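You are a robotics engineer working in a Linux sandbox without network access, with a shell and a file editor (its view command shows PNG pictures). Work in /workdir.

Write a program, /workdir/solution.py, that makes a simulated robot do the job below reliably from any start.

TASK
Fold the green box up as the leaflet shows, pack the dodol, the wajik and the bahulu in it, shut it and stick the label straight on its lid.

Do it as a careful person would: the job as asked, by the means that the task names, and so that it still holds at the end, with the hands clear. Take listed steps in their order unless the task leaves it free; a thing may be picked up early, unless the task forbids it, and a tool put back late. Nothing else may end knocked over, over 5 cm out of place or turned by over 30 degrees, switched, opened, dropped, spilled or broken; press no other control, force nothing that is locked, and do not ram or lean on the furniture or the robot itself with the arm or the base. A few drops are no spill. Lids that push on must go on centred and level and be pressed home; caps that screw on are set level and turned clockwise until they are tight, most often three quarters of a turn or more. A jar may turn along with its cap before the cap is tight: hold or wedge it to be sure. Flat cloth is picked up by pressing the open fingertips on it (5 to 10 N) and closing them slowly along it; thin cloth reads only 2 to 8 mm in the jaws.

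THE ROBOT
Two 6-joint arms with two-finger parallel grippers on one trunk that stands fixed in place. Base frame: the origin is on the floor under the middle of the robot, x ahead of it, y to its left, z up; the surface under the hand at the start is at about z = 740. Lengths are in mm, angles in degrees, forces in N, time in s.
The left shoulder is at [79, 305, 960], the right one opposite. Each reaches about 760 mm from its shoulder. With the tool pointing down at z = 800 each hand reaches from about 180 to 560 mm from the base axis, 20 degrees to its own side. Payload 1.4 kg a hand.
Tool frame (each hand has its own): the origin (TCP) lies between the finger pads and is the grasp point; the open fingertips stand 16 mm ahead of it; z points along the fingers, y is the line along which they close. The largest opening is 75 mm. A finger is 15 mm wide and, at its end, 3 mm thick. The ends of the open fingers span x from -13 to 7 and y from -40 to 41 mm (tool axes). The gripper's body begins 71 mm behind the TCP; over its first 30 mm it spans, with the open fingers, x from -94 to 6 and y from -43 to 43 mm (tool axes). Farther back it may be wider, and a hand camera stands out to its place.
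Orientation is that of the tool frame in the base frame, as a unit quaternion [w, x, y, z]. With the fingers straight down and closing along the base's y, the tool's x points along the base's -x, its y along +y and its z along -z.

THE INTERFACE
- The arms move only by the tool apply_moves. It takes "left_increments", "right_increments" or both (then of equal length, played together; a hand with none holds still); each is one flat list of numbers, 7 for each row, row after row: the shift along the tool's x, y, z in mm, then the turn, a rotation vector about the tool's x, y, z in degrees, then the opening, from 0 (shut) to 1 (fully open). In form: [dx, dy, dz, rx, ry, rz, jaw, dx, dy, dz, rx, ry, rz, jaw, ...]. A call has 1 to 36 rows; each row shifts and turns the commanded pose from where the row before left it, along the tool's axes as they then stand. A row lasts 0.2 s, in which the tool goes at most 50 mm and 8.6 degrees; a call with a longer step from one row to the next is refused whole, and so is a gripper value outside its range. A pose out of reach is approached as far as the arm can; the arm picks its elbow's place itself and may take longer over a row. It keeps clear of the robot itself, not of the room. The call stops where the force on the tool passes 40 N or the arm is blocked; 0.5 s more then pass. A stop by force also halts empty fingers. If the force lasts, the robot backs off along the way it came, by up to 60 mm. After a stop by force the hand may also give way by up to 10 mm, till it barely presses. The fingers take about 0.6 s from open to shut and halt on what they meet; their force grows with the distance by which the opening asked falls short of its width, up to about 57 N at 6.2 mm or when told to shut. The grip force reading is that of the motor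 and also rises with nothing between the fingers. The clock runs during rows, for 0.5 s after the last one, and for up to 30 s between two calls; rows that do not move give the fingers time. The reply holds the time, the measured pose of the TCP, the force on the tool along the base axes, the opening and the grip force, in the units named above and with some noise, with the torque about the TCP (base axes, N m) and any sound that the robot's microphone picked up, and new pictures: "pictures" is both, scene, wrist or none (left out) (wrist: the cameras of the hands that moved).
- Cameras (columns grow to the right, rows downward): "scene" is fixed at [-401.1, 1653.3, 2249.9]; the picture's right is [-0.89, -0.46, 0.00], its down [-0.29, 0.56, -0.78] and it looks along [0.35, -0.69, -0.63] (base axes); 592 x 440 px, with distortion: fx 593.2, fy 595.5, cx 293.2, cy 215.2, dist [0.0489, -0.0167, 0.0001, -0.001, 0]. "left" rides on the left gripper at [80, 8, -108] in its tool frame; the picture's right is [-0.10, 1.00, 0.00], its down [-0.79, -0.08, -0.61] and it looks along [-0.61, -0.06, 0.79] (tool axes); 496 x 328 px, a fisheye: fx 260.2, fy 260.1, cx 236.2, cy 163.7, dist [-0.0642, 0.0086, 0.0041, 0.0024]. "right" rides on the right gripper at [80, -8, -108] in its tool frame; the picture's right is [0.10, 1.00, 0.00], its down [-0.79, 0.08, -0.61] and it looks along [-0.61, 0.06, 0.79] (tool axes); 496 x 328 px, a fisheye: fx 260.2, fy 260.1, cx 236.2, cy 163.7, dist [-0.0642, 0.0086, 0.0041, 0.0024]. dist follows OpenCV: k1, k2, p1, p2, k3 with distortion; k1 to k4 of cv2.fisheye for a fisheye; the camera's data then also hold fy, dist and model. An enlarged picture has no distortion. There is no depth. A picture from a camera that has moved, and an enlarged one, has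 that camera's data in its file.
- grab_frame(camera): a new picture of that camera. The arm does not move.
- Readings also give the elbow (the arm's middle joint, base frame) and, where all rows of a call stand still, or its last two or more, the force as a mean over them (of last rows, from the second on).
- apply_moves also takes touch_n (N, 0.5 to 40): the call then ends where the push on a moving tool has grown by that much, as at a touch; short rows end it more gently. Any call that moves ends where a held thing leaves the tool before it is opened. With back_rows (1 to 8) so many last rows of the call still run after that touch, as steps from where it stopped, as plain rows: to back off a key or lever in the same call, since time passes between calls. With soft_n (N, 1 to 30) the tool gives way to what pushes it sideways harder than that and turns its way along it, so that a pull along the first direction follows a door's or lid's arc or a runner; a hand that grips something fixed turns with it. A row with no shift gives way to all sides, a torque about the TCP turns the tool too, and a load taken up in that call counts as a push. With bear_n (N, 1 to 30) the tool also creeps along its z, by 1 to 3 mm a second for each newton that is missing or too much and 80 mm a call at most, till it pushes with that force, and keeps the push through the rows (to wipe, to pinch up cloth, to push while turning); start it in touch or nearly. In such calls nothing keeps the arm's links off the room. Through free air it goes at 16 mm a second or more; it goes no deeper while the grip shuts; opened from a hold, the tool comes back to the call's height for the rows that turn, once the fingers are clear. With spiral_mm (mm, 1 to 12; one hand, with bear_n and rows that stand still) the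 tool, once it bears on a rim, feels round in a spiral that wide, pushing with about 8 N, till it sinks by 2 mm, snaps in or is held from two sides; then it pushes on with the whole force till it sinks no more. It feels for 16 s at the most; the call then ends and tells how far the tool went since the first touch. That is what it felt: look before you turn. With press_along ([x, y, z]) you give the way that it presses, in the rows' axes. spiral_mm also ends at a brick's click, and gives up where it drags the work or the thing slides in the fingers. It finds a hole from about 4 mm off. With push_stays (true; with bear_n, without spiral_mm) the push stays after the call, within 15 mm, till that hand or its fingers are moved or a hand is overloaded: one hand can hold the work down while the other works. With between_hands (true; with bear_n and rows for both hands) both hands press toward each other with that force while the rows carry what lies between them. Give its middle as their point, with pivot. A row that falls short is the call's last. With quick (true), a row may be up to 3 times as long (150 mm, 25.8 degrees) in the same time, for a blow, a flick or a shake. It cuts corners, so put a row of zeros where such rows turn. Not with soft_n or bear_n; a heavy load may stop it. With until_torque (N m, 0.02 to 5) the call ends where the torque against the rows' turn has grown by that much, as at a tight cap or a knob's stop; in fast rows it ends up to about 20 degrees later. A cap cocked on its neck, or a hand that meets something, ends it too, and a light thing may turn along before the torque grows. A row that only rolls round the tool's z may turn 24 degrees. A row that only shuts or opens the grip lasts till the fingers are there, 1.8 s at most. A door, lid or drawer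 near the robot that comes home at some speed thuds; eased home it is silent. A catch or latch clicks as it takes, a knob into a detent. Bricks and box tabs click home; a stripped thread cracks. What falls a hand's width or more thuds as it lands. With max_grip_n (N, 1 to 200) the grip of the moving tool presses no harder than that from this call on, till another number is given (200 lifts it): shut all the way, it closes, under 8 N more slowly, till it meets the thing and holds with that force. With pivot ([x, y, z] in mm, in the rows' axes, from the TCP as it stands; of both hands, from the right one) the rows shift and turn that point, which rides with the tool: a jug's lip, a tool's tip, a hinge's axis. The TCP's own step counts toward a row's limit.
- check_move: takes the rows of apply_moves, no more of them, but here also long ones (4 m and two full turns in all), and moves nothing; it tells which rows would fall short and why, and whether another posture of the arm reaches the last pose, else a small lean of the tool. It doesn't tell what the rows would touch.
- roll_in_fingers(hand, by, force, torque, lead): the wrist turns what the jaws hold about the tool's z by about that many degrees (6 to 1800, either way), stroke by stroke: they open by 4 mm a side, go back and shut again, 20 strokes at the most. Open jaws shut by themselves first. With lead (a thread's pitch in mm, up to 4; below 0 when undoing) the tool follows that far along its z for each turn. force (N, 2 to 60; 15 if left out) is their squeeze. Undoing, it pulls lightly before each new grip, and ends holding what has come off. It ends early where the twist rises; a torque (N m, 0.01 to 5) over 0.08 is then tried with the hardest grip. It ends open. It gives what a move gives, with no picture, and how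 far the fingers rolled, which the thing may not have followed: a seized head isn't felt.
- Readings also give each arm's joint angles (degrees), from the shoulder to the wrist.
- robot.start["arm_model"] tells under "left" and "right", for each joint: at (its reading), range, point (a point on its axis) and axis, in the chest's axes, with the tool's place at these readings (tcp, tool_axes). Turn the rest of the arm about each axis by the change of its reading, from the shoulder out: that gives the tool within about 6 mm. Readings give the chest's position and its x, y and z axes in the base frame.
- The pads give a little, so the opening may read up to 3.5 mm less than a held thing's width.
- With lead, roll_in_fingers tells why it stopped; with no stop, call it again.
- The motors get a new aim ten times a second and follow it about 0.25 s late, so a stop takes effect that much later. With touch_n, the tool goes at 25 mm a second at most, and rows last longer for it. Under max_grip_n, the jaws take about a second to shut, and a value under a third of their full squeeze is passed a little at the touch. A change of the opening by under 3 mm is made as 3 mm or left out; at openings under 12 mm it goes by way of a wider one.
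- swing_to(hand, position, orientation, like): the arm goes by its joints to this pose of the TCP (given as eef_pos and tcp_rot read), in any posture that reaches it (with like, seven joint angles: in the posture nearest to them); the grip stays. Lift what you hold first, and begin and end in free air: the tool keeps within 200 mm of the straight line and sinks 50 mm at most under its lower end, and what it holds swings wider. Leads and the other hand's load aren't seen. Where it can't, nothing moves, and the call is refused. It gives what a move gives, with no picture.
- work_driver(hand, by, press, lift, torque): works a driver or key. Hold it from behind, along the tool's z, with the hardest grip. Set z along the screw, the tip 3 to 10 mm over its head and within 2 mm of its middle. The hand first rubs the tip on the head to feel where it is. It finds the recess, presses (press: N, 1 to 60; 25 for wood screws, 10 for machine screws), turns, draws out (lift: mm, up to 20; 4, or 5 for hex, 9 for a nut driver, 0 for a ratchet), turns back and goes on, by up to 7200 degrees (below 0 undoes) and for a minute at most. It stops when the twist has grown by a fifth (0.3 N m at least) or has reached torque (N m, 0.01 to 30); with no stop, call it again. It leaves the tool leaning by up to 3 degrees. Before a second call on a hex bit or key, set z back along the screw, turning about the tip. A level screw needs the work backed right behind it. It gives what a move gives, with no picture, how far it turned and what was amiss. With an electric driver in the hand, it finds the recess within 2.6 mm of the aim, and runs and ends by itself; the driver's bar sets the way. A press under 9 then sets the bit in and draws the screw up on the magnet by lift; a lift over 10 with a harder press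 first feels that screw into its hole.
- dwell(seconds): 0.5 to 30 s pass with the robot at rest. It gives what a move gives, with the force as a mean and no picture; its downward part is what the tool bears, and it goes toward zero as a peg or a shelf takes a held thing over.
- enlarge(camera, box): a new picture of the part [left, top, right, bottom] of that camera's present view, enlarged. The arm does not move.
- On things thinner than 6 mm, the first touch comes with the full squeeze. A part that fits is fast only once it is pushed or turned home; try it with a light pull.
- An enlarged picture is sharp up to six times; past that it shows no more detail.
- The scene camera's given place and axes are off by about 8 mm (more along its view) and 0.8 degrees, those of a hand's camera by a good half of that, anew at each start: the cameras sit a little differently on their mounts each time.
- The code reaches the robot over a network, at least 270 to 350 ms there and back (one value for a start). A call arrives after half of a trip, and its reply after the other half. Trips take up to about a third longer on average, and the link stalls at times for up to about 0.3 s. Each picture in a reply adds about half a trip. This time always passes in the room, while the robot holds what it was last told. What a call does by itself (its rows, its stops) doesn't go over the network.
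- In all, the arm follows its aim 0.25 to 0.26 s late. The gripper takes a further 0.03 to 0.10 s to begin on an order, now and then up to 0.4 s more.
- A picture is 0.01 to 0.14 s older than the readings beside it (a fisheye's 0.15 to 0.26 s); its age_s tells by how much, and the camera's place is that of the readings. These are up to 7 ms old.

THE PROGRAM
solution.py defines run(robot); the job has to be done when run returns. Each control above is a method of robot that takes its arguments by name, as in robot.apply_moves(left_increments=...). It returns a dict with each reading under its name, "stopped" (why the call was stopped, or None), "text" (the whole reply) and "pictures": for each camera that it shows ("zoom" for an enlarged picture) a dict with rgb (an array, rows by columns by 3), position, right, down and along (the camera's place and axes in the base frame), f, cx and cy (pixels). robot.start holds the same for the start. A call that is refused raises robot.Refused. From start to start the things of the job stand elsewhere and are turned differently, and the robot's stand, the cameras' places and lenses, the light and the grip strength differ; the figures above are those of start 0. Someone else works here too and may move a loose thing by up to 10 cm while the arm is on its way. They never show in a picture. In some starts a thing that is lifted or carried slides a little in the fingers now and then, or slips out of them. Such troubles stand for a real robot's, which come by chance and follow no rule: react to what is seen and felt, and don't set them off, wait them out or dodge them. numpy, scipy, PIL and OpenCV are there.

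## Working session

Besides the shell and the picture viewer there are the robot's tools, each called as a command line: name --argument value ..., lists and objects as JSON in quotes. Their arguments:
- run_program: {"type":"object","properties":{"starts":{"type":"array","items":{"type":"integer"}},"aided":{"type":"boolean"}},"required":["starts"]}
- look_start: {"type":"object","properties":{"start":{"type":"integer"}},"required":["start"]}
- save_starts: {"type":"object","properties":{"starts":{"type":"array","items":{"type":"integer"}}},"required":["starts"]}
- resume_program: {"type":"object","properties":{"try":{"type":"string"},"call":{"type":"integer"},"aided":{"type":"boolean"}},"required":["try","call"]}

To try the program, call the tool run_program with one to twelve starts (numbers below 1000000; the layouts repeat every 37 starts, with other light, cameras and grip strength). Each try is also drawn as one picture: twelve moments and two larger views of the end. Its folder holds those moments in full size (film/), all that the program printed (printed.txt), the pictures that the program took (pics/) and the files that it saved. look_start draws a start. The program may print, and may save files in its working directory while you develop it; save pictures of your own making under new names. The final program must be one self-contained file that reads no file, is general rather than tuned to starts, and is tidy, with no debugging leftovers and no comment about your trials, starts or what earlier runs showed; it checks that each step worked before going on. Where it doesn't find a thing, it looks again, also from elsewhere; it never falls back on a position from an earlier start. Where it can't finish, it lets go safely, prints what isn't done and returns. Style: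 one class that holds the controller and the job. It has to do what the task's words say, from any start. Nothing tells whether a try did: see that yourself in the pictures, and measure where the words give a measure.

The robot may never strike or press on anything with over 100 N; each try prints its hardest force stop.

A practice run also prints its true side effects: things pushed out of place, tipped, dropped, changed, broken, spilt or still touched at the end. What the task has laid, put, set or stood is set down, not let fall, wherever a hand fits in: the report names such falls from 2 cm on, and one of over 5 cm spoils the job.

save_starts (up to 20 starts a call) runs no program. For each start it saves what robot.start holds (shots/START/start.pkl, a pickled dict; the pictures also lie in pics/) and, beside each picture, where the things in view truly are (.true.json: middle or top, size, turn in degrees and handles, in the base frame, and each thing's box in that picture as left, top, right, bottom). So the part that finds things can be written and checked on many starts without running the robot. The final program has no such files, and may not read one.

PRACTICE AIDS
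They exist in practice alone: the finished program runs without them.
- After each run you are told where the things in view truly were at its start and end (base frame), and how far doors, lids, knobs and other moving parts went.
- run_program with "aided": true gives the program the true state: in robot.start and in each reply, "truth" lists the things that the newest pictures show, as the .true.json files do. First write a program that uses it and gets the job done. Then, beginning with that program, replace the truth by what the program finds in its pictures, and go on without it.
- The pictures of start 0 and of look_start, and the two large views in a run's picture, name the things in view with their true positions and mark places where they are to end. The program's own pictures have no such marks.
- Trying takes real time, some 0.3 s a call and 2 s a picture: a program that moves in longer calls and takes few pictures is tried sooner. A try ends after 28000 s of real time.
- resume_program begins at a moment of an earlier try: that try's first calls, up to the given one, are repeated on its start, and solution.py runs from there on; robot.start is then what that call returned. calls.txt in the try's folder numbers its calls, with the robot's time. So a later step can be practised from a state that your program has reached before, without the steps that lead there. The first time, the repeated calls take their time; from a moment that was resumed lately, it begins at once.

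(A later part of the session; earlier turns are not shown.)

```bash
cd /workdir; cat > e61.py <<'EOF'
from ed import edit
edit('10_arm.py',
 ("""                self.reply = dict(self.reply, stopped=f"refused: {refusal}", heard=None)
""", """                for h in paths:
                    self.resync(h)
                raise Snag(f"a move was refused: {refusal}") from None
"""))
edit('15_room.py',
 ("""        first, last = room(np.array([a.q, end]))
""", """        def detours():
            ends = shift(0, 0, 35) @ np.array([a.goal, goal])
            (start, finish), reach = self.motor_angles(h, ends)
            q = start + (finish - start) * self.random.random((600, 1)) + self.random.normal(0, (25, 20, 25, 25, 15, 10), (600, 6))
            vias = self.true_pose(a, q, a.learnt)
            q, spare = self.motor_angles(h, vias)
            vias, q = (v[(spare > 3) & (room(q) > 14)] for v in (vias, q))
            nodes = np.vstack([start if reach[0] > 0 else a.q, finish if reach[1] > 0 else end, q[:90]])
            i, j = np.triu_indices(len(nodes), 1)
            lengths = norm((nodes[i] - nodes[j]) * (2, 2, 1.5, 1, 1, 0.5))
            for _ in range(60):
                far, before = dijkstra(coo_matrix((lengths ** 1.3, (i, j)), (len(nodes),) * 2), False, 1, True)
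                if np.isinf(far[0]):
                    return
                path = [0]
                while path[-1] != 1:
                    path.append(before[path[-1]])
                blocked = [sorted(pair) for pair in zip(path, path[1:])
                           if room(self.between(a, *nodes[list(pair)], 25)).min() < min(room(nodes[list(pair)]).min(), 10) - 3]
                if not blocked:
                    yield list(self.true_pose(a, nodes[path], a.learnt))
                    return
                for p, q in blocked:
                    lengths[(i == p) & (j == q)] = np.inf

        first, last = room(np.array([a.q, end]))
"""))
EOF
cat > t51.py <<'EOF'
exec(open('/workdir/t50.py').read().split("P(p.route")[0])
import time
s=p; h='left'; a=p.arms[h]; other=p.stance('right'); slabs=p.box_slabs(); goal=g1; jaw=46
def room(q):
    body = s.body(h, np.stack([q, q], 1), np.array([jaw, a.jaw]))
    true = body[..., 1, :, :]
    return np.min([s.room(body), s.apart(body, other), s.gap(true, slabs) - a.load, true[..., 2].min(-1) - TABLE - 12 - a.load], (0, 2))
end=s.motor_angles(h,goal)[0]
first,last=room(np.array([a.q,end])); P(first,last)
for sig in ((20,15,20,20,15,10),(30,25,30,30,20,15)):
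  for nv in (1,2):
    t=time.time(); res=[]
    for k in range(300):
        ends=shift(0,0,s.random.uniform(15,50))@np.array([a.goal,goal]); qe,sp=s.motor_angles(h,ends)
        qe=np.where(sp[:,None]>0,qe,[a.q,end])
        q=a.q+(end-a.q)*np.sort(s.random.uniform(.2,.9,(nv,1)),0)+s.random.normal(0,sig)+s.random.normal(0,sig,(nv,6))*.4
        q,sp=s.motor_angles(h,s.true_pose(a,q,a.learnt))
        if sp.min()<0 or room(q).min()<10: continue
        stops=[qe[0],*q,qe[1],end]
        path=np.vstack([s.between(a,p_,q_,19) for p_,q_ in zip([a.q,*stops],stops)]); count=np.arange(len(path))
        res.append((room(path)-np.min([first+count*1.5,last+count[::-1]*1.5,13.5+0*count],0)).min())
    P(sig,nv,len(res),np.sort(res)[::-1][:12].round(),time.time()-t)
EOF
python3 t51.py
```

```text
[417. 165. -24.] dict_keys(['label', 'feeder', 'bahulu', 'wajik']) {'leaflet': (array([745.,   0., 740.]), array([   0, -600,    0]), array([200., 263., 300.])), 'label': (array([ 422., -334.,  815.]), array([-30., -40.,   0.]), array([30., 40.,  1.])), 'feeder': (array([ 453., -359.,  740.]), array([-61., -62.,   0.]), array([61., 62., 79.])), 'bahulu': (array([396., 353., 740.]), array([-23., -42.,   0.]), array([23., 42., 18.])), 'wajik': (array([641., 353., 740.]), array([-23., -42.,   0.]), array([23., 42., 18.]))} dict_keys(['dodol'])
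[-5. 61. 54. 36. 96.  7.] (array([ 32.,  39.,  81.,  66., 121.,  99.]), np.float64(18.48410010756777)) [646. 354. 801.] [436. 125. 841.]
right [ 260. -420.  930.]
8.45928261048141 -7.832639526410787
(20, 15, 20, 20, 15, 10) 1 80 [-11. -27. -30. -43. -43. -44. -51. -51. -53. -53. -53. -53.] 3.0770013332366943
(20, 15, 20, 20, 15, 10) 2 47 [-11. -16. -26. -29. -30. -33. -35. -38. -46. -52. -53. -54.] 2.5359861850738525
(30, 25, 30, 30, 20, 15) 1 78 [ -3. -13. -15. -18. -23. -27. -27. -28. -29. -30. -32. -33.] 3.3983540534973145
(30, 25, 30, 30, 20, 15) 2 46 [  0.   0.  -2.  -3.  -5.  -8. -26. -40. -43. -53. -54. -55.] 2.723820209503174
```

```bash
cd /workdir; cat > e61.py <<'EOF'
from ed import edit
edit('10_arm.py',
 ("""                self.reply = dict(self.reply, stopped=f"refused: {refusal}", heard=None)
""", """                for h in paths:
                    self.resync(h)
                raise Snag(f"a move was refused: {refusal}") from None
"""))
edit('15_room.py',
 ("""            return np.min([self.room(body), self.apart(body, other), self.gap(true, slabs) - a.load,
""", """            return np.min([self.room(body), self.apart(body, other), self.gap(true, slabs), self.gap(true[..., :1, :], slabs) - a.load,
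"""),
 ("""                yield [p for p in (ends[0], *vias, ends[1]) if self.random.random() < 0.7]
""", """                yield [p for p in (ends[0], *vias, ends[1]) if self.random.random() < 0.7]
            swerves = self.random.normal(0, (30, 25, 30, 30, 20, 15), (3, 1500, 6))
            shares = np.sort(self.random.uniform(0.2, 0.9, (2, 1500, 1)), 0)
            vias = self.true_pose(a, a.q + (end - a.q) * shares + swerves[0] + 0.4 * swerves[1:], a.learnt)
            stops, spare = self.motor_angles(h, vias)
            for k in np.flatnonzero((spare > 0).all(0) & (room(stops[0]) > 12) & (room(stops[1]) > 12))[:150]:
                up = shift(0, 0, self.random.uniform(15, 50))
                yield [up @ a.goal, *vias[:, k], up @ goal][int(self.motor_angles(h, up @ a.goal)[1] < 0):]
"""),
 ("            if best_spare > -1.5 - k / 13:", "            if best_spare > -1.5 - min(k, 165) / 13:"))
EOF
PYTHONPATH=. python3 e61.py; ./mk.sh x2; cat > t51.py <<'EOF'
exec(open('/workdir/t50.py').read().split("P(p.route")[0])
import time
for k in range(6):
    t=time.time(); r=p.route('left',g1,46); P(r is not None and len(r), time.time()-t)
    if r is not None:
        body=p.body('left',r,46); P(p.gap(body[:,1],p.box_slabs()).min(), p.gap(body[:,1,:1],p.box_slabs()).round())
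EOF
python3 t51.py
```

```text
[417. 165. -24.] dict_keys(['label', 'feeder', 'bahulu', 'wajik']) {'leaflet': (array([745.,   0., 740.]), array([   0, -600,    0]), array([200., 263., 300.])), 'label': (array([ 422., -334.,  815.]), array([-30., -40.,   0.]), array([30., 40.,  1.])), 'feeder': (array([ 453., -359.,  740.]), array([-61., -62.,   0.]), array([61., 62., 79.])), 'bahulu': (array([396., 353., 740.]), array([-23., -42.,   0.]), array([23., 42., 18.])), 'wajik': (array([641., 353., 740.]), array([-23., -42.,   0.]), array([23., 42., 18.]))} dict_keys(['dodol'])
[-5. 61. 54. 36. 96.  7.] (array([ 32.,  39.,  81.,  66., 121.,  99.]), np.float64(18.48410010756777)) [646. 354. 801.] [436. 125. 841.]
right [ 260. -420.  930.]
34 3.6098787784576416
26.70512840250933 [99. 99. 99. 99. 99. 99. 99. 99. 99. 99. 99. 99. 99. 99. 99. 99. 99. 99. 99. 99. 99. 99. 99. 99. 99. 99. 96. 81. 75. 76. 80. 77. 67. 46.]
34 3.10444974899292
32.16736047358891 [99. 99. 99. 99. 99. 99. 99. 99. 99. 99. 99. 99. 99. 99. 99. 99. 99. 99. 99. 99. 99. 99. 99. 99. 99. 99. 99. 99. 99. 99. 88. 72. 65. 46.]
48 3.0754940509796143
23.28618962854471 [99. 99. 99. 99. 99. 99. 99. 99. 99. 99. 99. 99. 99. 99. 99. 99. 99. 99. 99. 99. 99. 99. 99. 99. 99. 99. 99. 99. 99. 99. 99. 99. 99. 99. 99. 99. 99. 99. 99. 99. 99. 99. 99. 95. 91. 86. 77. 46.]
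45 3.1869709491729736
32.16736047358891 [99. 99. 99. 99. 99. 99. 99. 99. 99. 99. 99. 99. 99. 99. 99. 99. 99. 99. 99. 99. 99. 99. 99. 99. 99. 99. 99. 99. 99. 99. 99. 99. 99. 99. 99. 99. 99. 99. 94. 89. 85. 76. 67. 61. 46.]
50 3.3794775009155273
32.16736047358891 [99. 99. 99. 99. 99. 99. 99. 99. 99. 99. 99. 99. 99. 99. 99. 99. 99. 99. 99. 99. 99. 99. 99. 99. 99. 99. 99. 99. 99. 99. 99. 99. 99. 99. 99. 99. 99. 99. 99. 99. 99. 99. 99. 99. 99. 97. 87. 77. 63.
 46.]
46 3.1326279640197754
32.16736047358891 [99. 99. 99. 99. 99. 99. 99. 99. 99. 99. 99. 99. 99. 99. 99. 99. 99. 99. 99. 99. 99. 99. 99. 99. 99. 99. 99. 99. 99. 99. 99. 99. 99. 99. 99. 99. 99. 89. 80. 77. 78. 79. 79. 77. 67. 46.]
```

```bash
cd /workdir; sed -i 's/self.gap(true, slabs), self.gap(true\[..., :1, :\], slabs) - a.load,/self.gap(true, slabs), self.gap(tips, slabs) - a.load,/; s/^            true = body\[..., 1, :, :\]$/            true, tips = body[..., 1, :, :], body[..., 1, [0, len(self.fingers) \/\/ 2], :]/' src/15_room.py; grep -n "tips" src/15_room.py; for s in 39 40 42 44 46 50 52 58 59 60 61 74; do echo "-- $s"; ./sq.sh 044_start$s 150 | grep -A4 "lift the lid" | grep -v "push .* ear" | head -8; done
```

```text
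102:            true, tips = body[..., 1, :, :], body[..., 1, [0, len(self.fingers) // 2], :]
103:            return np.min([self.room(body), self.apart(body, other), self.gap(true, slabs), self.gap(tips, slabs) - a.load,
-- 39
352 lift the lid l [342 -153 -48] ~| back=52(52)
401 slide by front r [340 -146 -48] to [323 -69 -40] c148 | front=83(83) back=46(47) lbe=-3(0) !SNAG NOSTEP | lbe=-3(0)
464 slide by front l [327 -73 -41] to [324 -70 -49] c162 | front=83(83) back=46(47) lbe=-3(0)
485 push back l [326 -75 -48] c172 | back=78(79)
-- 40
499 lift the lid r [414 75 -143] !SNAG the step would fall short: row 25, 26 (row 25: the arm would meet | back=1(-0) !SNAG NOSTEP !SNAG NOSTEP !SNAG 
583 lift the lid r [413 71 -143] !SNAG the step would fall short: row 25, 26 (row 25: the arm would meet | back=0(-0) !SNAG NOSTEP !SNAG NOSTEP !SNAG 
661 lift the lid r [412 71 -142] !SNAG the step would fall short: row 25, 26 (row 25: the arm would meet | back=1(-0) !SNAG NOSTEP !SNAG NOSTEP !SNAG 
739 slide by front l [412 72 -142] to [418 75 -150] c245 | front=83(84)
759 lift the lid r [414 76 -150] !SNAG the step would fall short: row 25, 26 (row 25: the arm would meet | back=1(-0) !SNAG NOSTEP !SNAG NOSTEP !SNAG 
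839 lift the lid r [414 75 -150] c277 !STOPPED right hand out of reach, approached as far as the arm can row  !SNAG the arm stopped: right hand out of
925 slide by front l [354 244 -178] to [445 63 165] c304 | front=84(84) back=49(46) lid=-3(0) lbe=-5(-2)
954 slide by front l [444 65 165] to [459 66 173] c312 | front=84(84) back=44(44) rbe=5(0)
-- 42
497 lift the lid l [452 68 -12] ~| back=46(47)
549 push back l [450 65 -13] NONE c199 | back=87(86) tuck=11(-30) rbe=-0(-10)
624 slide by front l [452 64 -13] to [410 26 -69] c211 | front=83(84) lid=-3(0) tuck=11(-30) rbe=-0(-10)
-- 44
500 lift the lid l [325 -116 -43] c188 | back=53(52)
546 push back l [321 -111 -42] c203 | back=83(82) lbe=-4(-10)
692 slide by front r [301 -117 -43] to [318 -173 -67] c240 | front=86(84)
-- 46
398 lift the lid r [293 5 -117] ~| back=53(52)
444 slide by front l [294 6 -117] to [273 21 -69] c169 | front=84(84) back=46(47)
477 slide by front l [275 21 -70] to [303 28 -46] c177 | front=86(87) back=43(44)
502 slide by front l [300 25 -47] to [296 49 -55] c184 | front=84(85) back=44(44)
523 slide by right inner r [292 45 -55] to [269 -81 -111] ~
--
980 lift the lid r [344 -21 -135] | front=87(78) back=15(26) lbe=-6(0) li=49(72) ri=-30(37) c314 !SNAG the flap is not in the fingers | front=86(78) b
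1012 slide by front l [328 -32 -138] to [316 -52 -106] c326 | front=86(79) back=1(26) li=46(50) rfe=-6(-1) rbe=-2(1) ro=24(0) ri=-28(37)
-- 50
320 lift the lid r [352 -0 -131] ~| back=53(52) rfe=2(-1) !SNAG NOSTEP | rfe=2(-1)
384 slide by front l [352 -1 -132] to [355 21 -140] c142 | front=85(85) back=49(50)
408 push back r [351 19 -141] c154 | back=81(80) rbe=-2(-7)
461 slide by front l [340 33 -147] to [379 12 -131] c164 | front=85(85)
-- 52
521 lift the lid l [464 46 -1] ~| back=51(51) rfe=3(-1)
573 push back l [469 47 -1] NONE c200 | back=85(85) tuck=5(-10) rfe=3(-1)
701 slide by front l [469 47 -1] to [464 50 -65] c224 | front=83(84) rfe=3(-1)
-- 58
369 lift the lid l [299 -61 -51] ~| back=51(51) lfe=-0(-28)
416 slide by front l [301 -58 -51] to [304 -62 -43] c163 | front=84(84) back=47(48) !SNAG NOSTEP
463 push back l [303 -63 -43] c177 | back=81(82) lbe=1(-10)
-- 59
401 lift the lid r [358 -18 -134] ~| back=51(51) !SNAG NOSTEP |
469 slide by front l [357 -17 -134] to [360 -34 -142] c184 NONE | front=82(83) back=46(46)
500 slide by front l [360 -28 -141] to [360 -8 -141] c193 | front=83(83) back=44(46)
527 push back r [359 -14 -142] c205 | back=85(84) rbe=-1(-15)
583 slide by front r [357 -7 -147] to [375 -51 -91] c217 | front=82(83)
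-- 60
439 lift the lid l [355 81 -43] ~| back=53(52) !SNAG NOSTEP
511 slide by front l [354 85 -42] to [354 105 -42] c209 | front=84(84) back=49(50)
532 slide by front l [354 103 -42] to [350 107 -50] c218 | front=84(84) back=47(48)
557 slide by front l [356 108 -50] to [376 128 -50] c225 | front=84(84) back=46(47) lbe=13(1)
578 push back l [373 122 -51] c235 | back=82(80) lbe=13(-5)
-- 61
342 lift the lid l [354 -8 -43] ~| back=56(56)
388 slide by front l [356 -8 -43] to [430 -15 -11] c145 | front=83(83) back=47(49) lbe=9(1)
419 push back l [426 -11 -11] NONE c155 | back=74(83) tuck=9(-36) lbe=9(-1) rbe=4(-1)
506 slide by front l [425 -19 -13] to [441 44 -61] c173 | front=82(83) tuck=-32(-36) !SNAG NOSTEP
559 slide by front l [435 43 -61] to [436 41 -53] c183 | front=83(83) lbe=3(-1)
-- 74
456 lift the lid r [317 133 -124] ~| back=53(53)
504 slide by front l [314 128 -125] to [327 119 -157] c191 | front=85(84) back=48(48) rfe=2(-1)
539 push back r [325 125 -157] c204 | back=84(84) lbe=0(-5)
605 slide by front l [323 123 -157] to [361 62 -125] c217 | front=84(84)
```

```bash
cd /workdir; cat > e62.py <<'EOF'
from ed import edit
edit('40_fold.py',
 ("""            if rest < 13 or self.folded()""", """            if rest < 13 or (name != "front" and 20 < self.angles["back"] < 66 and self.slack < 16):
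                continue
            if self.folded()"""))
EOF
PYTHONPATH=. python3 e62.py; ./mk.sh x2; grep -n "make room" -B1 -A8 runs/044_start39/out.txt | cut -c1-170 | head -24; grep -h "=== make room" runs/04[24]*/out.txt | cut -c1-120; cat > t52.py <<'EOF'
exec(open('/workdir/why.py').read())
import re
txt=open('/workdir/runs/044_start39/out.txt').read(); k=int(re.findall(r'^steps (\d+)',txt[:txt.index('=== make room')],re.M)[-1])
p=ck('044_start39',k); P({k:round(v) for k,v in p.angles.items()})
for flip in (1,-1):
  for lean in (0,14,-14,24,-24,32,-32,40,-40,48,-48):
    G=placed(spin(Z,90*flip)@spin(Y,180+lean),np.array([0,0,10.]),np.array([-6.3*np.sign(lean),0,0]))
    d=np.linspace(0,40,161); L=carry(G,np.c_[6.3+0*d,0*d,-d]); R=carry(G,np.c_[-6.3-.85*d,0*d,-d])
    def cut(C): 
        i=np.argmax(C[:,2]>=21); return (round(C[i,1]),round(d[i])) if C[:,2].max()>=21 else None
    gs=[]
    for y in (-8,-4,0,4,8,12):
        g=[min(p.gap(p.hand_balls('left',shift(0,y+dy,dz)@G,j),p.slabs(),tuple(SWEETS)) for dy,dz,j in ((0,0,50),(-4,60,40),(-24,80,75))) for _ in (0,)][0]; gs.append(round(g))
    P(flip,lean,'edge +x',cut(L),'edge -x',cut(R),gs)
EOF
python3 t52.py
```

```text
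362-  look left [547] hits 127 0.74 misfit 4 place [ 392.5 -140.7  -90.1]   0.2s
363:=== make room by left t=1533.7 cost -3 along [ 0.   5.3 -8.5] box [ 392.5 -140.7  -90.1] 
364-  look left [550] hits 225 0.73 misfit 7 place [ 393.5 -139.9  -90.1]   0.3s
365-[551] near t=1543.4 | l tip[-3.2 -6.3 31.1] err[-0.2 -0.7 -2.1] F[-2.7 -1.3  0.8] w0.0 g42 B396,-135,741,-89,0 bw=89.5 fw=90.0 lfe=89.5 liw=98.9 low=89.6 lwt=80.4 l=8
366-[554] down t=1547.2 | l tip[-3.  -7.4 11.1] err[-0.  -1.6 -0.1] F[ 0.3  0.4 -0.1] w0.0 g42 B396,-135,741,-89,0 bw=89.5 fw=90.0 lbe=89.5 lfe=89.5 liw=98.9 low=89.6 lwt
367-[555] spread t=1549.7 | l tip[-0.9 -6.4 11.5] err[ 0.  -0.6  0.2] F[-1.4 -0.8  0.5] w52.9 g0 B397,-134,741,-89,0 bw=89.5 fw=90.0 lbe=89.5 lfe=89.5 liw=98.9 low=89.6 l
368-[556] leave t=1552.8 | l tip[ -2.8 -29.   87.7] err[-1.5  0.3 -3.7] F[ 1.5  2.  -0.3] w39.8 g0 B397,-134,741,-89,0 bw=89.5 fw=90.0 lfe=89.5 liw=98.9 lwt=80.4 l=8.9 rf
369-  look left [557] hits 250 0.76 misfit 5 place [ 393.1 -139.9  -90.3] NEW  0.3s
370-steps 38 bahulu
371-  look left [559] hits 176 0.68 misfit 1 place [ 393.1 -139.7  -90.3]   0.4s
372:=== make room by left t=1559.7 cost -3 along [ 0.   5.3 -8.5] box [ 393.1 -139.7  -90.3] 
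373-  look left [562] hits 222 0.72 misfit 5 place [ 393.8 -139.3  -90.2]   0.3s
374-[563] near t=1570.4 | l tip[-6.7 -7.1 31.2] err[ 1.2 -1.6 -1.9] F[-1.1 -0.7  0. ] w0.0 g39 B397,-134,741,-89,0 bw=89.5 fw=90.0 lbe=89.5 lfe=89.5 liw=98.9 low=89.6 lwt
375-[566] down t=1574.4 | l tip[-11.5  -8.2   6.6] err[-3.6 -2.7 -4.5] F[-0.3 -0.5  1.1] w0.0 g39 B396,-134,741,-89,0 bw=89.5 fw=89.7 lbe=89.5 lfe=89.5 liw=98.9 low=89.6 
376-[567] spread t=1576.9 | l tip[-1.  -5.1 11.3] err[-0.2  0.4  0.1] F[-1.2 -0.6  0.9] w52.9 g0 B396,-133,741,-89,0 bw=89.5 fw=89.7 lbe=89.5 lfe=89.5 liw=98.9 low=89.6 l
377-[568] leave t=1580.0 | l tip[ -2.3 -28.8  86.2] err[-1.5  0.6 -5. ] F[ 3.4  1.4 -0.8] w40.0 g0 B396,-133,741,-89,0 bw=89.5 fw=89.7 lfe=89.5 liw=98.9 lwt=80.3 l=8.9 rf
378-  look left [569] hits 242 0.73 misfit 4 place [ 393.1 -139.8  -90.3] NEW  0.2s
379-steps 39 bahulu
380-  look left [571] hits 176 0.74 misfit 1 place [ 393.2 -139.6  -90.3]   0.2s
=== make room by right t=1372.3 cost -25 along [ 0.   5.3 -8.5] box [ 410.9    8.  -114.2] 
=== make room by left t=1266.7 cost -13 along [ 0.   5.3 -8.5] box [ 426.1   78.4 -122.1] 
=== make room by left t=1163.0 cost -16 along [ 0.   5.3 -8.5] box [ 446.    48.2 -137.6] 
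=== make room by left t=1533.7 cost -3 along [ 0.   5.3 -8.5] box [ 392.5 -140.7  -90.1] 
=== make room by left t=1559.7 cost -3 along [ 0.   5.3 -8.5] box [ 393.1 -139.7  -90.3] 
=== make room by left t=1404.9 cost -25 along [ 0.   5.3 -8.5] box [435.9  14.3 -90.8] 
=== make room by right t=1430.7 cost -24 along [ 0.   5.3 -8.5] box [435.6  20.2 -90.9] 
=== make room by right t=1501.1 cost -3 along [ 0.   5.3 -8.5] box [ 399.2 -139.3 -106.8] 
=== make room by left t=1430.1 cost -10 along [ 0.   5.3 -8.5] box [437.3 -42.6 -66.7] 
=== make room by left t=1456.5 cost -14 along [ 0.   5.3 -8.5] box [397.8  54.8 -79.6] 
=== make room by left t=1481.4 cost -13 along [ 0.   5.3 -8.5] box [399.6  56.6 -79.6] 
=== make room by left t=1282.0 cost -25 along [ 0.   5.3 -8.5] box [354.1 -54.7 -81.9] 
=== make room by left t=1305.9 cost -24 along [ 0.   5.3 -8.5] box [354.2 -55.7 -82. ] 
=== make room by right t=1490.6 cost -24 along [ 0.   5.3 -8.5] box [385.1  88.5 -83.6] 
=== make room by left t=1361.8 cost -23 along [ 0.   5.3 -8.5] box [446.8  57.4 -67.6] 
=== make room by left t=1388.2 cost -24 along [ 0.   5.3 -8.5] box [446.   56.3 -67.7] 
=== make room by left t=1382.2 cost -11 along [ 0.   5.3 -8.5] box [ 431.8  103.5 -118.5] 
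{'floor': 0, 'front': 90, 'back': 89, 'lid': 9, 'tuck': 4, 'left front ear': 90, 'left back ear': 90, 'left outer': 90, 'left top': 80, 'left inner': 100, 'left wing': -1, 'right front ear': 90, 'right back ear': 90, 'right outer': 90, 'right top': 80, 'right inner': 100, 'right wing': 0}
1 0 edge +x (-6, 11) edge -x (16, 11) [-39, -39, -39, -36, -37, -36]
1 14 edge +x (-10, 8) edge -x (15, 14) [-33, -29, -25, -22, -18, -20]
1 -14 edge +x (-3, 12) edge -x (16, 7) [-18, -22, -21, -25, -29, -33]
1 24 edge +x (-9, 6) edge -x (23, 20) [-20, -16, -20, -21, -20, -21]
1 -24 edge +x (-5, 12) edge -x (13, 5) [-15, -19, -22, -20, -21, -19]
1 32 edge +x (-8, 5) edge -x (35, 28) [-21, -22, -22, -18, -19, -22]
1 -32 edge +x (-7, 13) edge -x (11, 4) [1, -3, -7, -11, -14, -18]
1 40 edge +x (-7, 4) edge -x None [-20, -17, -20, -21, -17, -14]
1 -40 edge +x (-9, 14) edge -x (10, 2) [-4, 0, 3, 7, 3, -1]
1 48 edge +x (-7, 2) edge -x None [-20, -21, -22, -23, -19, -15]
1 -48 edge +x (-12, 16) edge -x (8, 2) [-13, -10, -6, -2, -1, -1]
-1 0 edge +x (6, 11) edge -x (-16, 11) [-12, -15, -12, -15, -11, -12]
-1 14 edge +x (10, 8) edge -x (-15, 14) [-17, -13, -13, -14, -12, -15]
-1 -14 edge +x (3, 12) edge -x (-16, 7) [-13, -15, -12, -14, -15, -15]
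-1 24 edge +x (9, 6) edge -x (-23, 20) [-12, -15, -17, -18, -22, -23]
-1 -24 edge +x (5, 12) edge -x (-13, 5) [-28, -32, -35, -39, -36, -32]
-1 32 edge +x (8, 5) edge -x (-35, 28) [-11, -15, -12, -9, -13, -13]
-1 -32 edge +x (7, 13) edge -x (-11, 4) [-35, -38, -37, -38, -37, -38]
-1 40 edge +x (7, 4) edge -x None [-13, -10, -12, -14, -10, -12]
-1 -40 edge +x (9, 14) edge -x (-10, 2) [-37, -39, -35, -37, -35, -31]
-1 48 edge +x (7, 2) edge -x None [-9, -13, -13, -11, -15, -11]
-1 -48 edge +x (12, 16) edge -x (-8, 2) [-34, -30, -26, -22, -19, -22]
```

```bash
cd /workdir; cat > e63.py <<'EOF'
from ed import edit
edit('01_const.py', ("ROOM = 50.0", "ROOM = 51.0"))
edit('50_pack.py',
 (("    def spread_step", "                         near=[to(jaw=0, rows=3), to(shift(x, -4"), '''    def spread_step(self, x):
        """Shut fingers go down between the sweets and open, to make room for one more. They push at the middle, lest the sweets turn."""
        y, lean = choices((9, 6, 3, -2, -8), (32, 36, 40, 44, 48))
        goals = placed(spin(Z, 90) @ spin(Y, 180 - lean), np.c_[0 * y, y, 10 + 0 * y], 6.3 * X)
        return self.step("make room", self.spread, 3 * abs(y + 1 - 0.23 * lean), tuple(SWEETS), above=[to(shift(x, -24, 80) @ goals, jaw=OPEN)],
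'''),
 ('''    def pack(self, name):''', '''    def spread(self, job):
        self.play_all(job)
        for spot in self.packed.values():
            spot[0, 3] = np.copysign(max(abs(spot[0, 3]), (ROOM + SWEET[0]) / 2 + 4.5), spot[0, 3])

    def pack(self, name):'''),
 ("(27.5, 26, 0)[min(self.failures.get(\"make room\", 0), 2)]", "(27, 25, 0)[min(self.failures.get(\"make room\", 0), 2)]"),
 ("SWEET[2] * (room < 26))", "SWEET[2] * (room < 25))"))
EOF
PYTHONPATH=. python3 e63.py; ./mk.sh x2; cat > t52.py <<'EOF'
exec(open('/workdir/why.py').read())
import re
for run in ('044_start39','044_start42','044_start59','044_start74','044_start52','044_start60'):
    txt=open(f'/workdir/runs/{run}/out.txt').read(); k=int(re.findall(r'^steps (\d+)',txt[:txt.index('=== make room')],re.M)[-1])
    p=ck(run,k); s=p.spread_step(0); P(round(p.angles['lid']),s.gaps['left'].reshape(5,5).round().tolist())
    j=p.arrange(s,p.box); P(j and (j.hand, divmod(j.index,5)))
EOF
python3 t52.py
```

```text
9 [[-15.0, -7.0, 2.0, 4.0, -1.0], [-13.0, -4.0, 5.0, 3.0, -1.0], [-10.0, -1.0, 6.0, 1.0, -3.0], [-5.0, 4.0, 2.0, -3.0, -8.0], [1.0, 1.0, -4.0, -8.0, -13.0]]
('left', (np.int64(0), np.int64(3)))
-1 [[4.0, 13.0, 9.0, 4.0, -1.0], [7.0, 13.0, 8.0, 3.0, -1.0], [10.0, 11.0, 7.0, 2.0, -3.0], [12.0, 7.0, 2.0, -3.0, -8.0], [6.0, 2.0, -3.0, -8.0, -13.0]]
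('left', (np.int64(1), np.int64(0)))
0 [[3.0, 12.0, 9.0, 4.0, -1.0], [6.0, 14.0, 8.0, 3.0, -1.0], [9.0, 13.0, 8.0, 3.0, -1.0], [13.0, 8.0, 3.0, -2.0, -6.0], [8.0, 3.0, -2.0, -7.0, -12.0]]
('left', (np.int64(1), np.int64(0)))
0 [[4.0, 13.0, 9.0, 4.0, -1.0], [7.0, 13.0, 8.0, 3.0, -1.0], [10.0, 12.0, 7.0, 3.0, -2.0], [12.0, 8.0, 3.0, -2.0, -7.0], [7.0, 2.0, -3.0, -8.0, -13.0]]
('left', (np.int64(0), np.int64(2)))
8 [[-10.0, -1.0, 8.0, 4.0, -1.0], [-7.0, 2.0, 8.0, 3.0, -1.0], [-4.0, 5.0, 7.0, 2.0, -2.0], [1.0, 7.0, 2.0, -3.0, -7.0], [7.0, 2.0, -3.0, -8.0, -13.0]]
('left', (np.int64(0), np.int64(2)))
0 [[3.0, 12.0, 9.0, 4.0, -1.0], [6.0, 13.0, 8.0, 3.0, -1.0], [9.0, 12.0, 7.0, 2.0, -2.0], [12.0, 7.0, 2.0, -2.0, -7.0], [7.0, 2.0, -3.0, -8.0, -13.0]]
('left', (np.int64(0), np.int64(2)))
```

```bash
cd /workdir; cat st.sh dr.sh; (timeout 200 ./st.sh 22 2 3 2>&1 | tail -12 | cut -c1-200) & (T=200 ./dr.sh "[22]" - - 2>&1 | tail -30 | cut -c1-220); wait
```

```text
#!/bin/bash
# st.sh start steps: a short stand-in run of solution.py
cd /workdir; cp solution.py /tmp/keep.py; echo "STEPS = ${2:-3}" >> solution.py; timeout 400 python3 sim/go.py $1; cp /tmp/keep.py solution.py
grep -v '  look' sim/out/run_start$1/out.txt | cut -c1-150 | tail -${3:-6}
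#!/bin/bash
# dr.sh "starts" from stop
cd /workdir; python3 -c "print(*$1,sep='\n')" | xargs -P2 -I{} timeout ${T:-240} python3 dry.py "[{}]" $2 $3 > v/dry.txt 2>&1; sort -n v/dry.txt
22 robot 146 s; real 73 s; calls 60
steps 3 fold
END Over()
[60] end t=145.6 B366,-59,741,-93,0 liw=27.1 riw=26.4
22 [305. -53. -88.] edge 222 | 38 steps 8 slides 1367s cpu 120 |  Lli Lri >305,-66,-96 Lt >322,-61,-102 Lf Ff Ff >348,-175,-53 liftlid >444,-126,-14 Pb Plbe Plfe >401,-52,-55 Prbe Prfe Fri raiseright rollright Fli raisel
```

```bash
cd /workdir; cut -c200-600 v/dry.txt; ./mk.sh x2; rm -rf src_045; cp -r src src_045; tail -3 solution.py; cat bgdry.sh; nohup ./bgdry.sh "$(seq 0 26)" v/out.txt > /dev/null 2>&1 &
sleep 1
```

```text
 rollright Fli raiseleft >427,-22,-54 rollleft putdodol putdodol putwajik makeroom putbahulu >427,21,-75 bendlwat18 bendrwat-18 >431,18,-42 Fthet shutlid laylabel presslabelon done
    Packer.wait(s, seconds)
    if vars(s).get('watch'): s.state(f'wait{seconds}', s.watch)
Dev.press_tabs, Dev.wait = _press_tabs, _wait
#!/bin/bash
cd /workdir; for n in $1; do timeout 1500 nice -n 19 python3 dry.py "[$n]" >> $2 2>&1; done
```

run_program --starts '[38,41,43,47,48,49,53,54,55,57,62,63]' --aided true

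```text
start 38: the program ran to its end; ended at 2258 s after 827 calls; force stops 0; side effects: none; picture: runs/045_start38/film.png
truly, at the start (base frame, mm): green box middle [222.0, 133.0, 741.0], turned -87.0 degrees; dodol middle [528.0, 363.0, 749.0], turned -94.0 degrees; green box inside top [226.0, 133.0, 743.0], turned -87.0 degrees; wajik middle [393.0, 349.0, 749.0], turned 90.0 degrees; bahulu middle [381.0, 437.0, 749.0], turned -22.0 degrees; label middle [340.0, -264.0, 815.0], turned -61.0 degrees; green box right back ear middle [312.0, 19.0, 741.0], turned to 0.0 degrees (shut 90.0, open 0.0); green box right outer wall middle [229.0, 3.0, 741.0], turned to -0.0 degrees (shut 90.0, open 0.0); green box right wall top middle [231.0, -31.0, 741.0], turned to 0.0 degrees (shut 90.0, open 0.0); green box back wall middle [308.0, 138.0, 741.0], turned to -0.0 degrees (shut 90.0, open 0.0); green box left inner wall middle [212.0, 332.0, 741.0], turned to 0.0 degrees (shut 90.0, open 0.0); green box right inner wall middle [232.0, -66.0, 741.0], turned to 0.0 degrees (shut 90.0, open 0.0); green box right front ear middle [144.0, 10.0, 741.0], turned to -0.0 degrees (shut 90.0, open 0.0); green box right lid wing middle [397.0, 32.0, 741.0], turned to 0.0 degrees (shut 90.0, open 0.0); green box left wall top middle [214.0, 298.0, 741.0], turned to 0.0 degrees (shut 90.0, open 0.0); green box front wall middle [137.0, 129.0, 741.0], turned to -0.0 degrees (shut 90.0, open 0.0)
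truly, at the end (base frame, mm): green box middle [417.0, 101.0, 741.0], turned -133.0 degrees; dodol middle [454.0, 145.0, 752.0], turned -134.0 degrees; green box inside top [420.0, 98.0, 743.0], turned -133.0 degrees; wajik middle [378.0, 64.0, 752.0], turned 47.0 degrees; bahulu middle [417.0, 103.0, 752.0], turned -133.0 degrees; label middle [340.0, -264.0, 815.0], turned -61.0 degrees; green box right lid wing middle [372.0, 25.0, 851.0], turned to 91.6 degrees (shut 90.0, open 0.0); green box right wall top middle [353.0, 31.0, 805.0], turned to 74.2 degrees (shut 90.0, open 0.0); green box right inner wall middle [355.0, 34.0, 775.0], turned to 104.9 degrees (shut 90.0, open 0.0); green box right outer wall middle [350.0, 29.0, 773.0], turned to 89.8 degrees (shut 90.0, open 0.0); green box right back ear middle [374.0, 11.0, 771.0], turned to 89.5 degrees (shut 90.0, open 0.0); green box lid middle [447.0, 73.0, 856.0], turned to 11.9 degrees (shut 90.0, open 0.0); green box tuck flap middle [421.0, 98.0, 920.0], turned to 49.5 degrees (shut 90.0, open 0.0); green box front wall middle [377.0, 138.0, 773.0], turned to 90.1 degrees (shut 90.0, open 0.0); green box back wall middle [456.0, 65.0, 773.0], turned to 90.9 degrees (shut 90.0, open 0.0); green box left lid wing middle [489.0, 151.0, 851.0], turned to 93.4 degrees (shut 90.0, open 0.0)
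truly, parts that move: green box right back ear turns from 90 (shut) to 0 (open) degrees: 0 at the start, -6.9 to 135.4 on the way, 89.5 at the end; green box right outer wall turns from 90 (shut) to 0 (open) degrees: -0 at the start, -0.1 to 96.6 on the way, 89.8 at the end; green box right wall top turns from 90 (shut) to 0 (open) degrees: 0 at the start, -14.9 to 80.7 on the way, 74.2 at the end; green box back wall turns from 90 (shut) to 0 (open) degrees: -0 at the start, -0.1 to 139.5 on the way, 90.9 at the end; green box left inner wall turns from 90 (shut) to 0 (open) degrees: 0 at the start, -0.3 to 139.6 on the way, 94.3 at the end; green box right inner wall turns from 90 (shut) to 0 (open) degrees: 0 at the start, -0.5 to 129.9 on the way, 104.9 at the end; green box right front ear turns from 90 (shut) to 0 (open) degrees: -0 at the start, -5 to 130.7 on the way, 89.5 at the end; green box right lid wing turns from 90 (shut) to 0 (open) degrees: 0 at the start, 0 to 154.3 on the way, 91.6 at the end

start 41: the program ran to its end; ended at 1966 s after 759 calls; force stops 1, the hardest at 40 N; side effects: none; picture: runs/045_start41/film.png
truly, at the start (base frame, mm): green box middle [366.0, -59.0, 741.0], turned -118.0 degrees; dodol middle [441.0, 276.0, 749.0], turned -58.0 degrees; green box inside top [370.0, -61.0, 743.0], turned -118.0 degrees; wajik middle [244.0, 259.0, 749.0], turned -40.0 degrees; bahulu middle [591.0, 73.0, 749.0], turned 77.0 degrees; label middle [532.0, -352.0, 815.0], turned -72.0 degrees; green box right outer wall middle [305.0, -174.0, 741.0], turned to -0.0 degrees (shut 90.0, open 0.0); green box front wall middle [291.0, -19.0, 741.0], turned to 0.0 degrees (shut 90.0, open 0.0); green box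 right front ear middle [236.0, -125.0, 741.0], turned to -0.0 degrees (shut 90.0, open 0.0); green box right wall top middle [289.0, -205.0, 741.0], turned to 0.0 degrees (shut 90.0, open 0.0); green box back wall middle [442.0, -100.0, 741.0], turned to -0.0 degrees (shut 90.0, open 0.0); green box right back ear middle [385.0, -204.0, 741.0], turned to 0.0 degrees (shut 90.0, open 0.0); green box right inner wall middle [273.0, -235.0, 741.0], turned to 0.0 degrees (shut 90.0, open 0.0); green box left front ear middle [348.0, 85.0, 741.0], turned to -0.0 degrees (shut 90.0, open 0.0); green box left outer wall middle [427.0, 55.0, 741.0], turned to -0.0 degrees (shut 90.0, open 0.0); green box right lid wing middle [464.0, -236.0, 741.0], turned to 0.0 degrees (shut 90.0, open 0.0)
truly, at the end (base frame, mm): green box middle [368.0, -108.0, 741.0], turned -49.0 degrees; label middle [370.0, -101.0, 804.0], turned -50.0 degrees; green box left wall top middle [306.0, -36.0, 805.0], turned to 76.6 degrees (shut 90.0, open 0.0); green box left lid wing middle [312.0, -41.0, 779.0], turned to 90.1 degrees (shut 90.0, open 0.0); green box left inner wall middle [308.0, -38.0, 775.0], turned to 102.6 degrees (shut 90.0, open 0.0); green box left outer wall middle [304.0, -33.0, 773.0], turned to 89.7 degrees (shut 90.0, open 0.0); green box lid middle [368.0, -107.0, 802.0], turned to 91.3 degrees (shut 90.0, open 0.0); green box back wall middle [408.0, -73.0, 773.0], turned to 91.2 degrees (shut 90.0, open 0.0); green box tuck flap middle [329.0, -141.0, 772.0], turned to 88.3 degrees (shut 90.0, open 0.0); green box front wall middle [327.0, -143.0, 773.0], turned to 89.2 degrees (shut 90.0, open 0.0); green box right wall top middle [430.0, -180.0, 805.0], turned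 to 81.8 degrees (shut 90.0, open 0.0); green box right inner wall middle [428.0, -177.0, 775.0], turned to 97.4 degrees (shut 90.0, open 0.0); green box right outer wall middle [432.0, -182.0, 773.0], turned to 89.6 degrees (shut 90.0, open 0.0); label feeder middle [573.0, -339.0, 777.0], turned -72.0 degrees
truly, parts that move: green box right outer wall turns from 90 (shut) to 0 (open) degrees: -0 at the start, -0.1 to 90.5 on the way, 89.6 at the end; green box front wall turns from 90 (shut) to 0 (open) degrees: 0 at the start, 0 to 141.5 on the way, 89.2 at the end; green box right front ear turns from 90 (shut) to 0 (open) degrees: -0 at the start, -10.5 to 126.3 on the way, 89.5 at the end; green box right wall top turns from 90 (shut) to 0 (open) degrees: 0 at the start, -2.7 to 82.5 on the way, 81.8 at the end; green box back wall turns from 90 (shut) to 0 (open) degrees: -0 at the start, -0 to 141 on the way, 91.2 at the end; green box right back ear turns from 90 (shut) to 0 (open) degrees: 0 at the start, -10.2 to 131.5 on the way, 89.5 at the end; green box right inner wall turns from 90 (shut) to 0 (open) degrees: 0 at the start, -0.4 to 139.5 on the way, 97.4 at the end; green box left front ear turns from 90 (shut) to 0 (open) degrees: -0 at the start, -10.5 to 125.3 on the way, 89.5 at the end

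start 43: the program ran to its end; ended at 1855 s after 594 calls; force stops 0; side effects: none; picture: runs/045_start43/film.png
truly, at the start (base frame, mm): green box middle [251.0, -17.0, 741.0], turned -112.0 degrees; dodol middle [228.0, 349.0, 749.0], turned 73.0 degrees; green box inside top [255.0, -19.0, 743.0], turned -112.0 degrees; wajik middle [493.0, 248.0, 749.0], turned -53.0 degrees; bahulu middle [380.0, 325.0, 749.0], turned -139.0 degrees; label middle [304.0, -338.0, 815.0], turned -89.0 degrees; green box back wall middle [331.0, -49.0, 741.0], turned to -0.0 degrees (shut 90.0, open 0.0); green box left inner wall middle [325.0, 168.0, 741.0], turned to 0.0 degrees (shut 90.0, open 0.0); green box right back ear middle [285.0, -159.0, 741.0], turned to 0.0 degrees (shut 90.0, open 0.0); green box right outer wall middle [203.0, -138.0, 741.0], turned to -0.0 degrees (shut 90.0, open 0.0); green box front wall middle [172.0, 14.0, 741.0], turned to 0.0 degrees (shut 90.0, open 0.0); green box left wall top middle [312.0, 136.0, 741.0], turned to 0.0 degrees (shut 90.0, open 0.0); green box lid middle [409.0, -80.0, 741.0], turned to -0.0 degrees (shut 90.0, open 0.0); green box right wall top middle [190.0, -170.0, 741.0], turned to 0.0 degrees (shut 90.0, open 0.0); green box left back ear middle [373.0, 62.0, 741.0], turned to 0.0 degrees (shut 90.0, open 0.0); green box right front ear middle [129.0, -97.0, 741.0], turned to -0.0 degrees (shut 90.0, open 0.0)
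truly, at the end (base frame, mm): green box middle [340.0, -12.0, 741.0], turned -57.0 degrees; dodol middle [228.0, 349.0, 749.0], turned 73.0 degrees; green box inside top [343.0, -10.0, 743.0], turned -57.0 degrees; wajik middle [493.0, 248.0, 749.0], turned -53.0 degrees; bahulu middle [380.0, 325.0, 749.0], turned -139.0 degrees; label middle [304.0, -338.0, 815.0], turned -89.0 degrees; green box lid middle [403.0, 29.0, 855.0], turned to 10.1 degrees (shut 90.0, open 0.0); green box front wall middle [291.0, -44.0, 772.0], turned to 82.3 degrees (shut 90.0, open 0.0); green box left front ear middle [254.0, 54.0, 774.0], turned to 72.5 degrees (shut 90.0, open 0.0); green box tuck flap middle [407.0, 32.0, 935.0], turned to 2.1 degrees (shut 90.0, open 0.0); green box left lid wing middle [342.0, 121.0, 855.0], turned to 0.9 degrees (shut 90.0, open 0.0); green box left back ear middle [318.0, 94.0, 777.0], turned to 75.1 degrees (shut 90.0, open 0.0); green box back wall middle [392.0, 22.0, 772.0], turned to 75.0 degrees (shut 90.0, open 0.0); green box right front ear middle [365.0, -115.0, 774.0], turned to 77.6 degrees (shut 90.0, open 0.0); green box left outer wall middle [269.0, 96.0, 742.0], turned to 0.0 degrees (shut 90.0, open 0.0); green box right lid wing middle [463.0, -64.0, 855.0], turned to -0.0 degrees (shut 90.0, open 0.0)
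truly, parts that move: green box back wall turns from 90 (shut) to 0 (open) degrees: -0 at the start, -0.2 to 142.8 on the way, 75 at the end; green box left inner wall turns from 90 (shut) to 0 (open) degrees: 0 at the start, -0.5 to 62.6 on the way, 32.8 at the end; green box right back ear turns from 90 (shut) to 0 (open) degrees: 0 at the start, -13.9 to 135.2 on the way, 78.5 at the end; green box right outer wall turns from 90 (shut) to 0 (open) degrees: -0 at the start, -0 to 90.3 on the way, 49.9 at the end; green box front wall turns from 90 (shut) to 0 (open) degrees: 0 at the start, 0 to 138.9 on the way, 82.3 at the end; green box left wall top turns from 90 (shut) to 0 (open) degrees: 0 at the start, -0.4 to 11.7 on the way, 0.8 at the end; green box lid turns from 90 (shut) to 0 (open) degrees: -0 at the start, -0.7 to 25.5 on the way, 10.1 at the end; green box right wall top turns from 90 (shut) to 0 (open) degrees: 0 at the start, -0.6 to 5.8 on the way, -0.3 at the end

start 47: the program ran to its end; ended at 2065 s after 763 calls; force stops 0; side effects: none; picture: runs/045_start47/film.png
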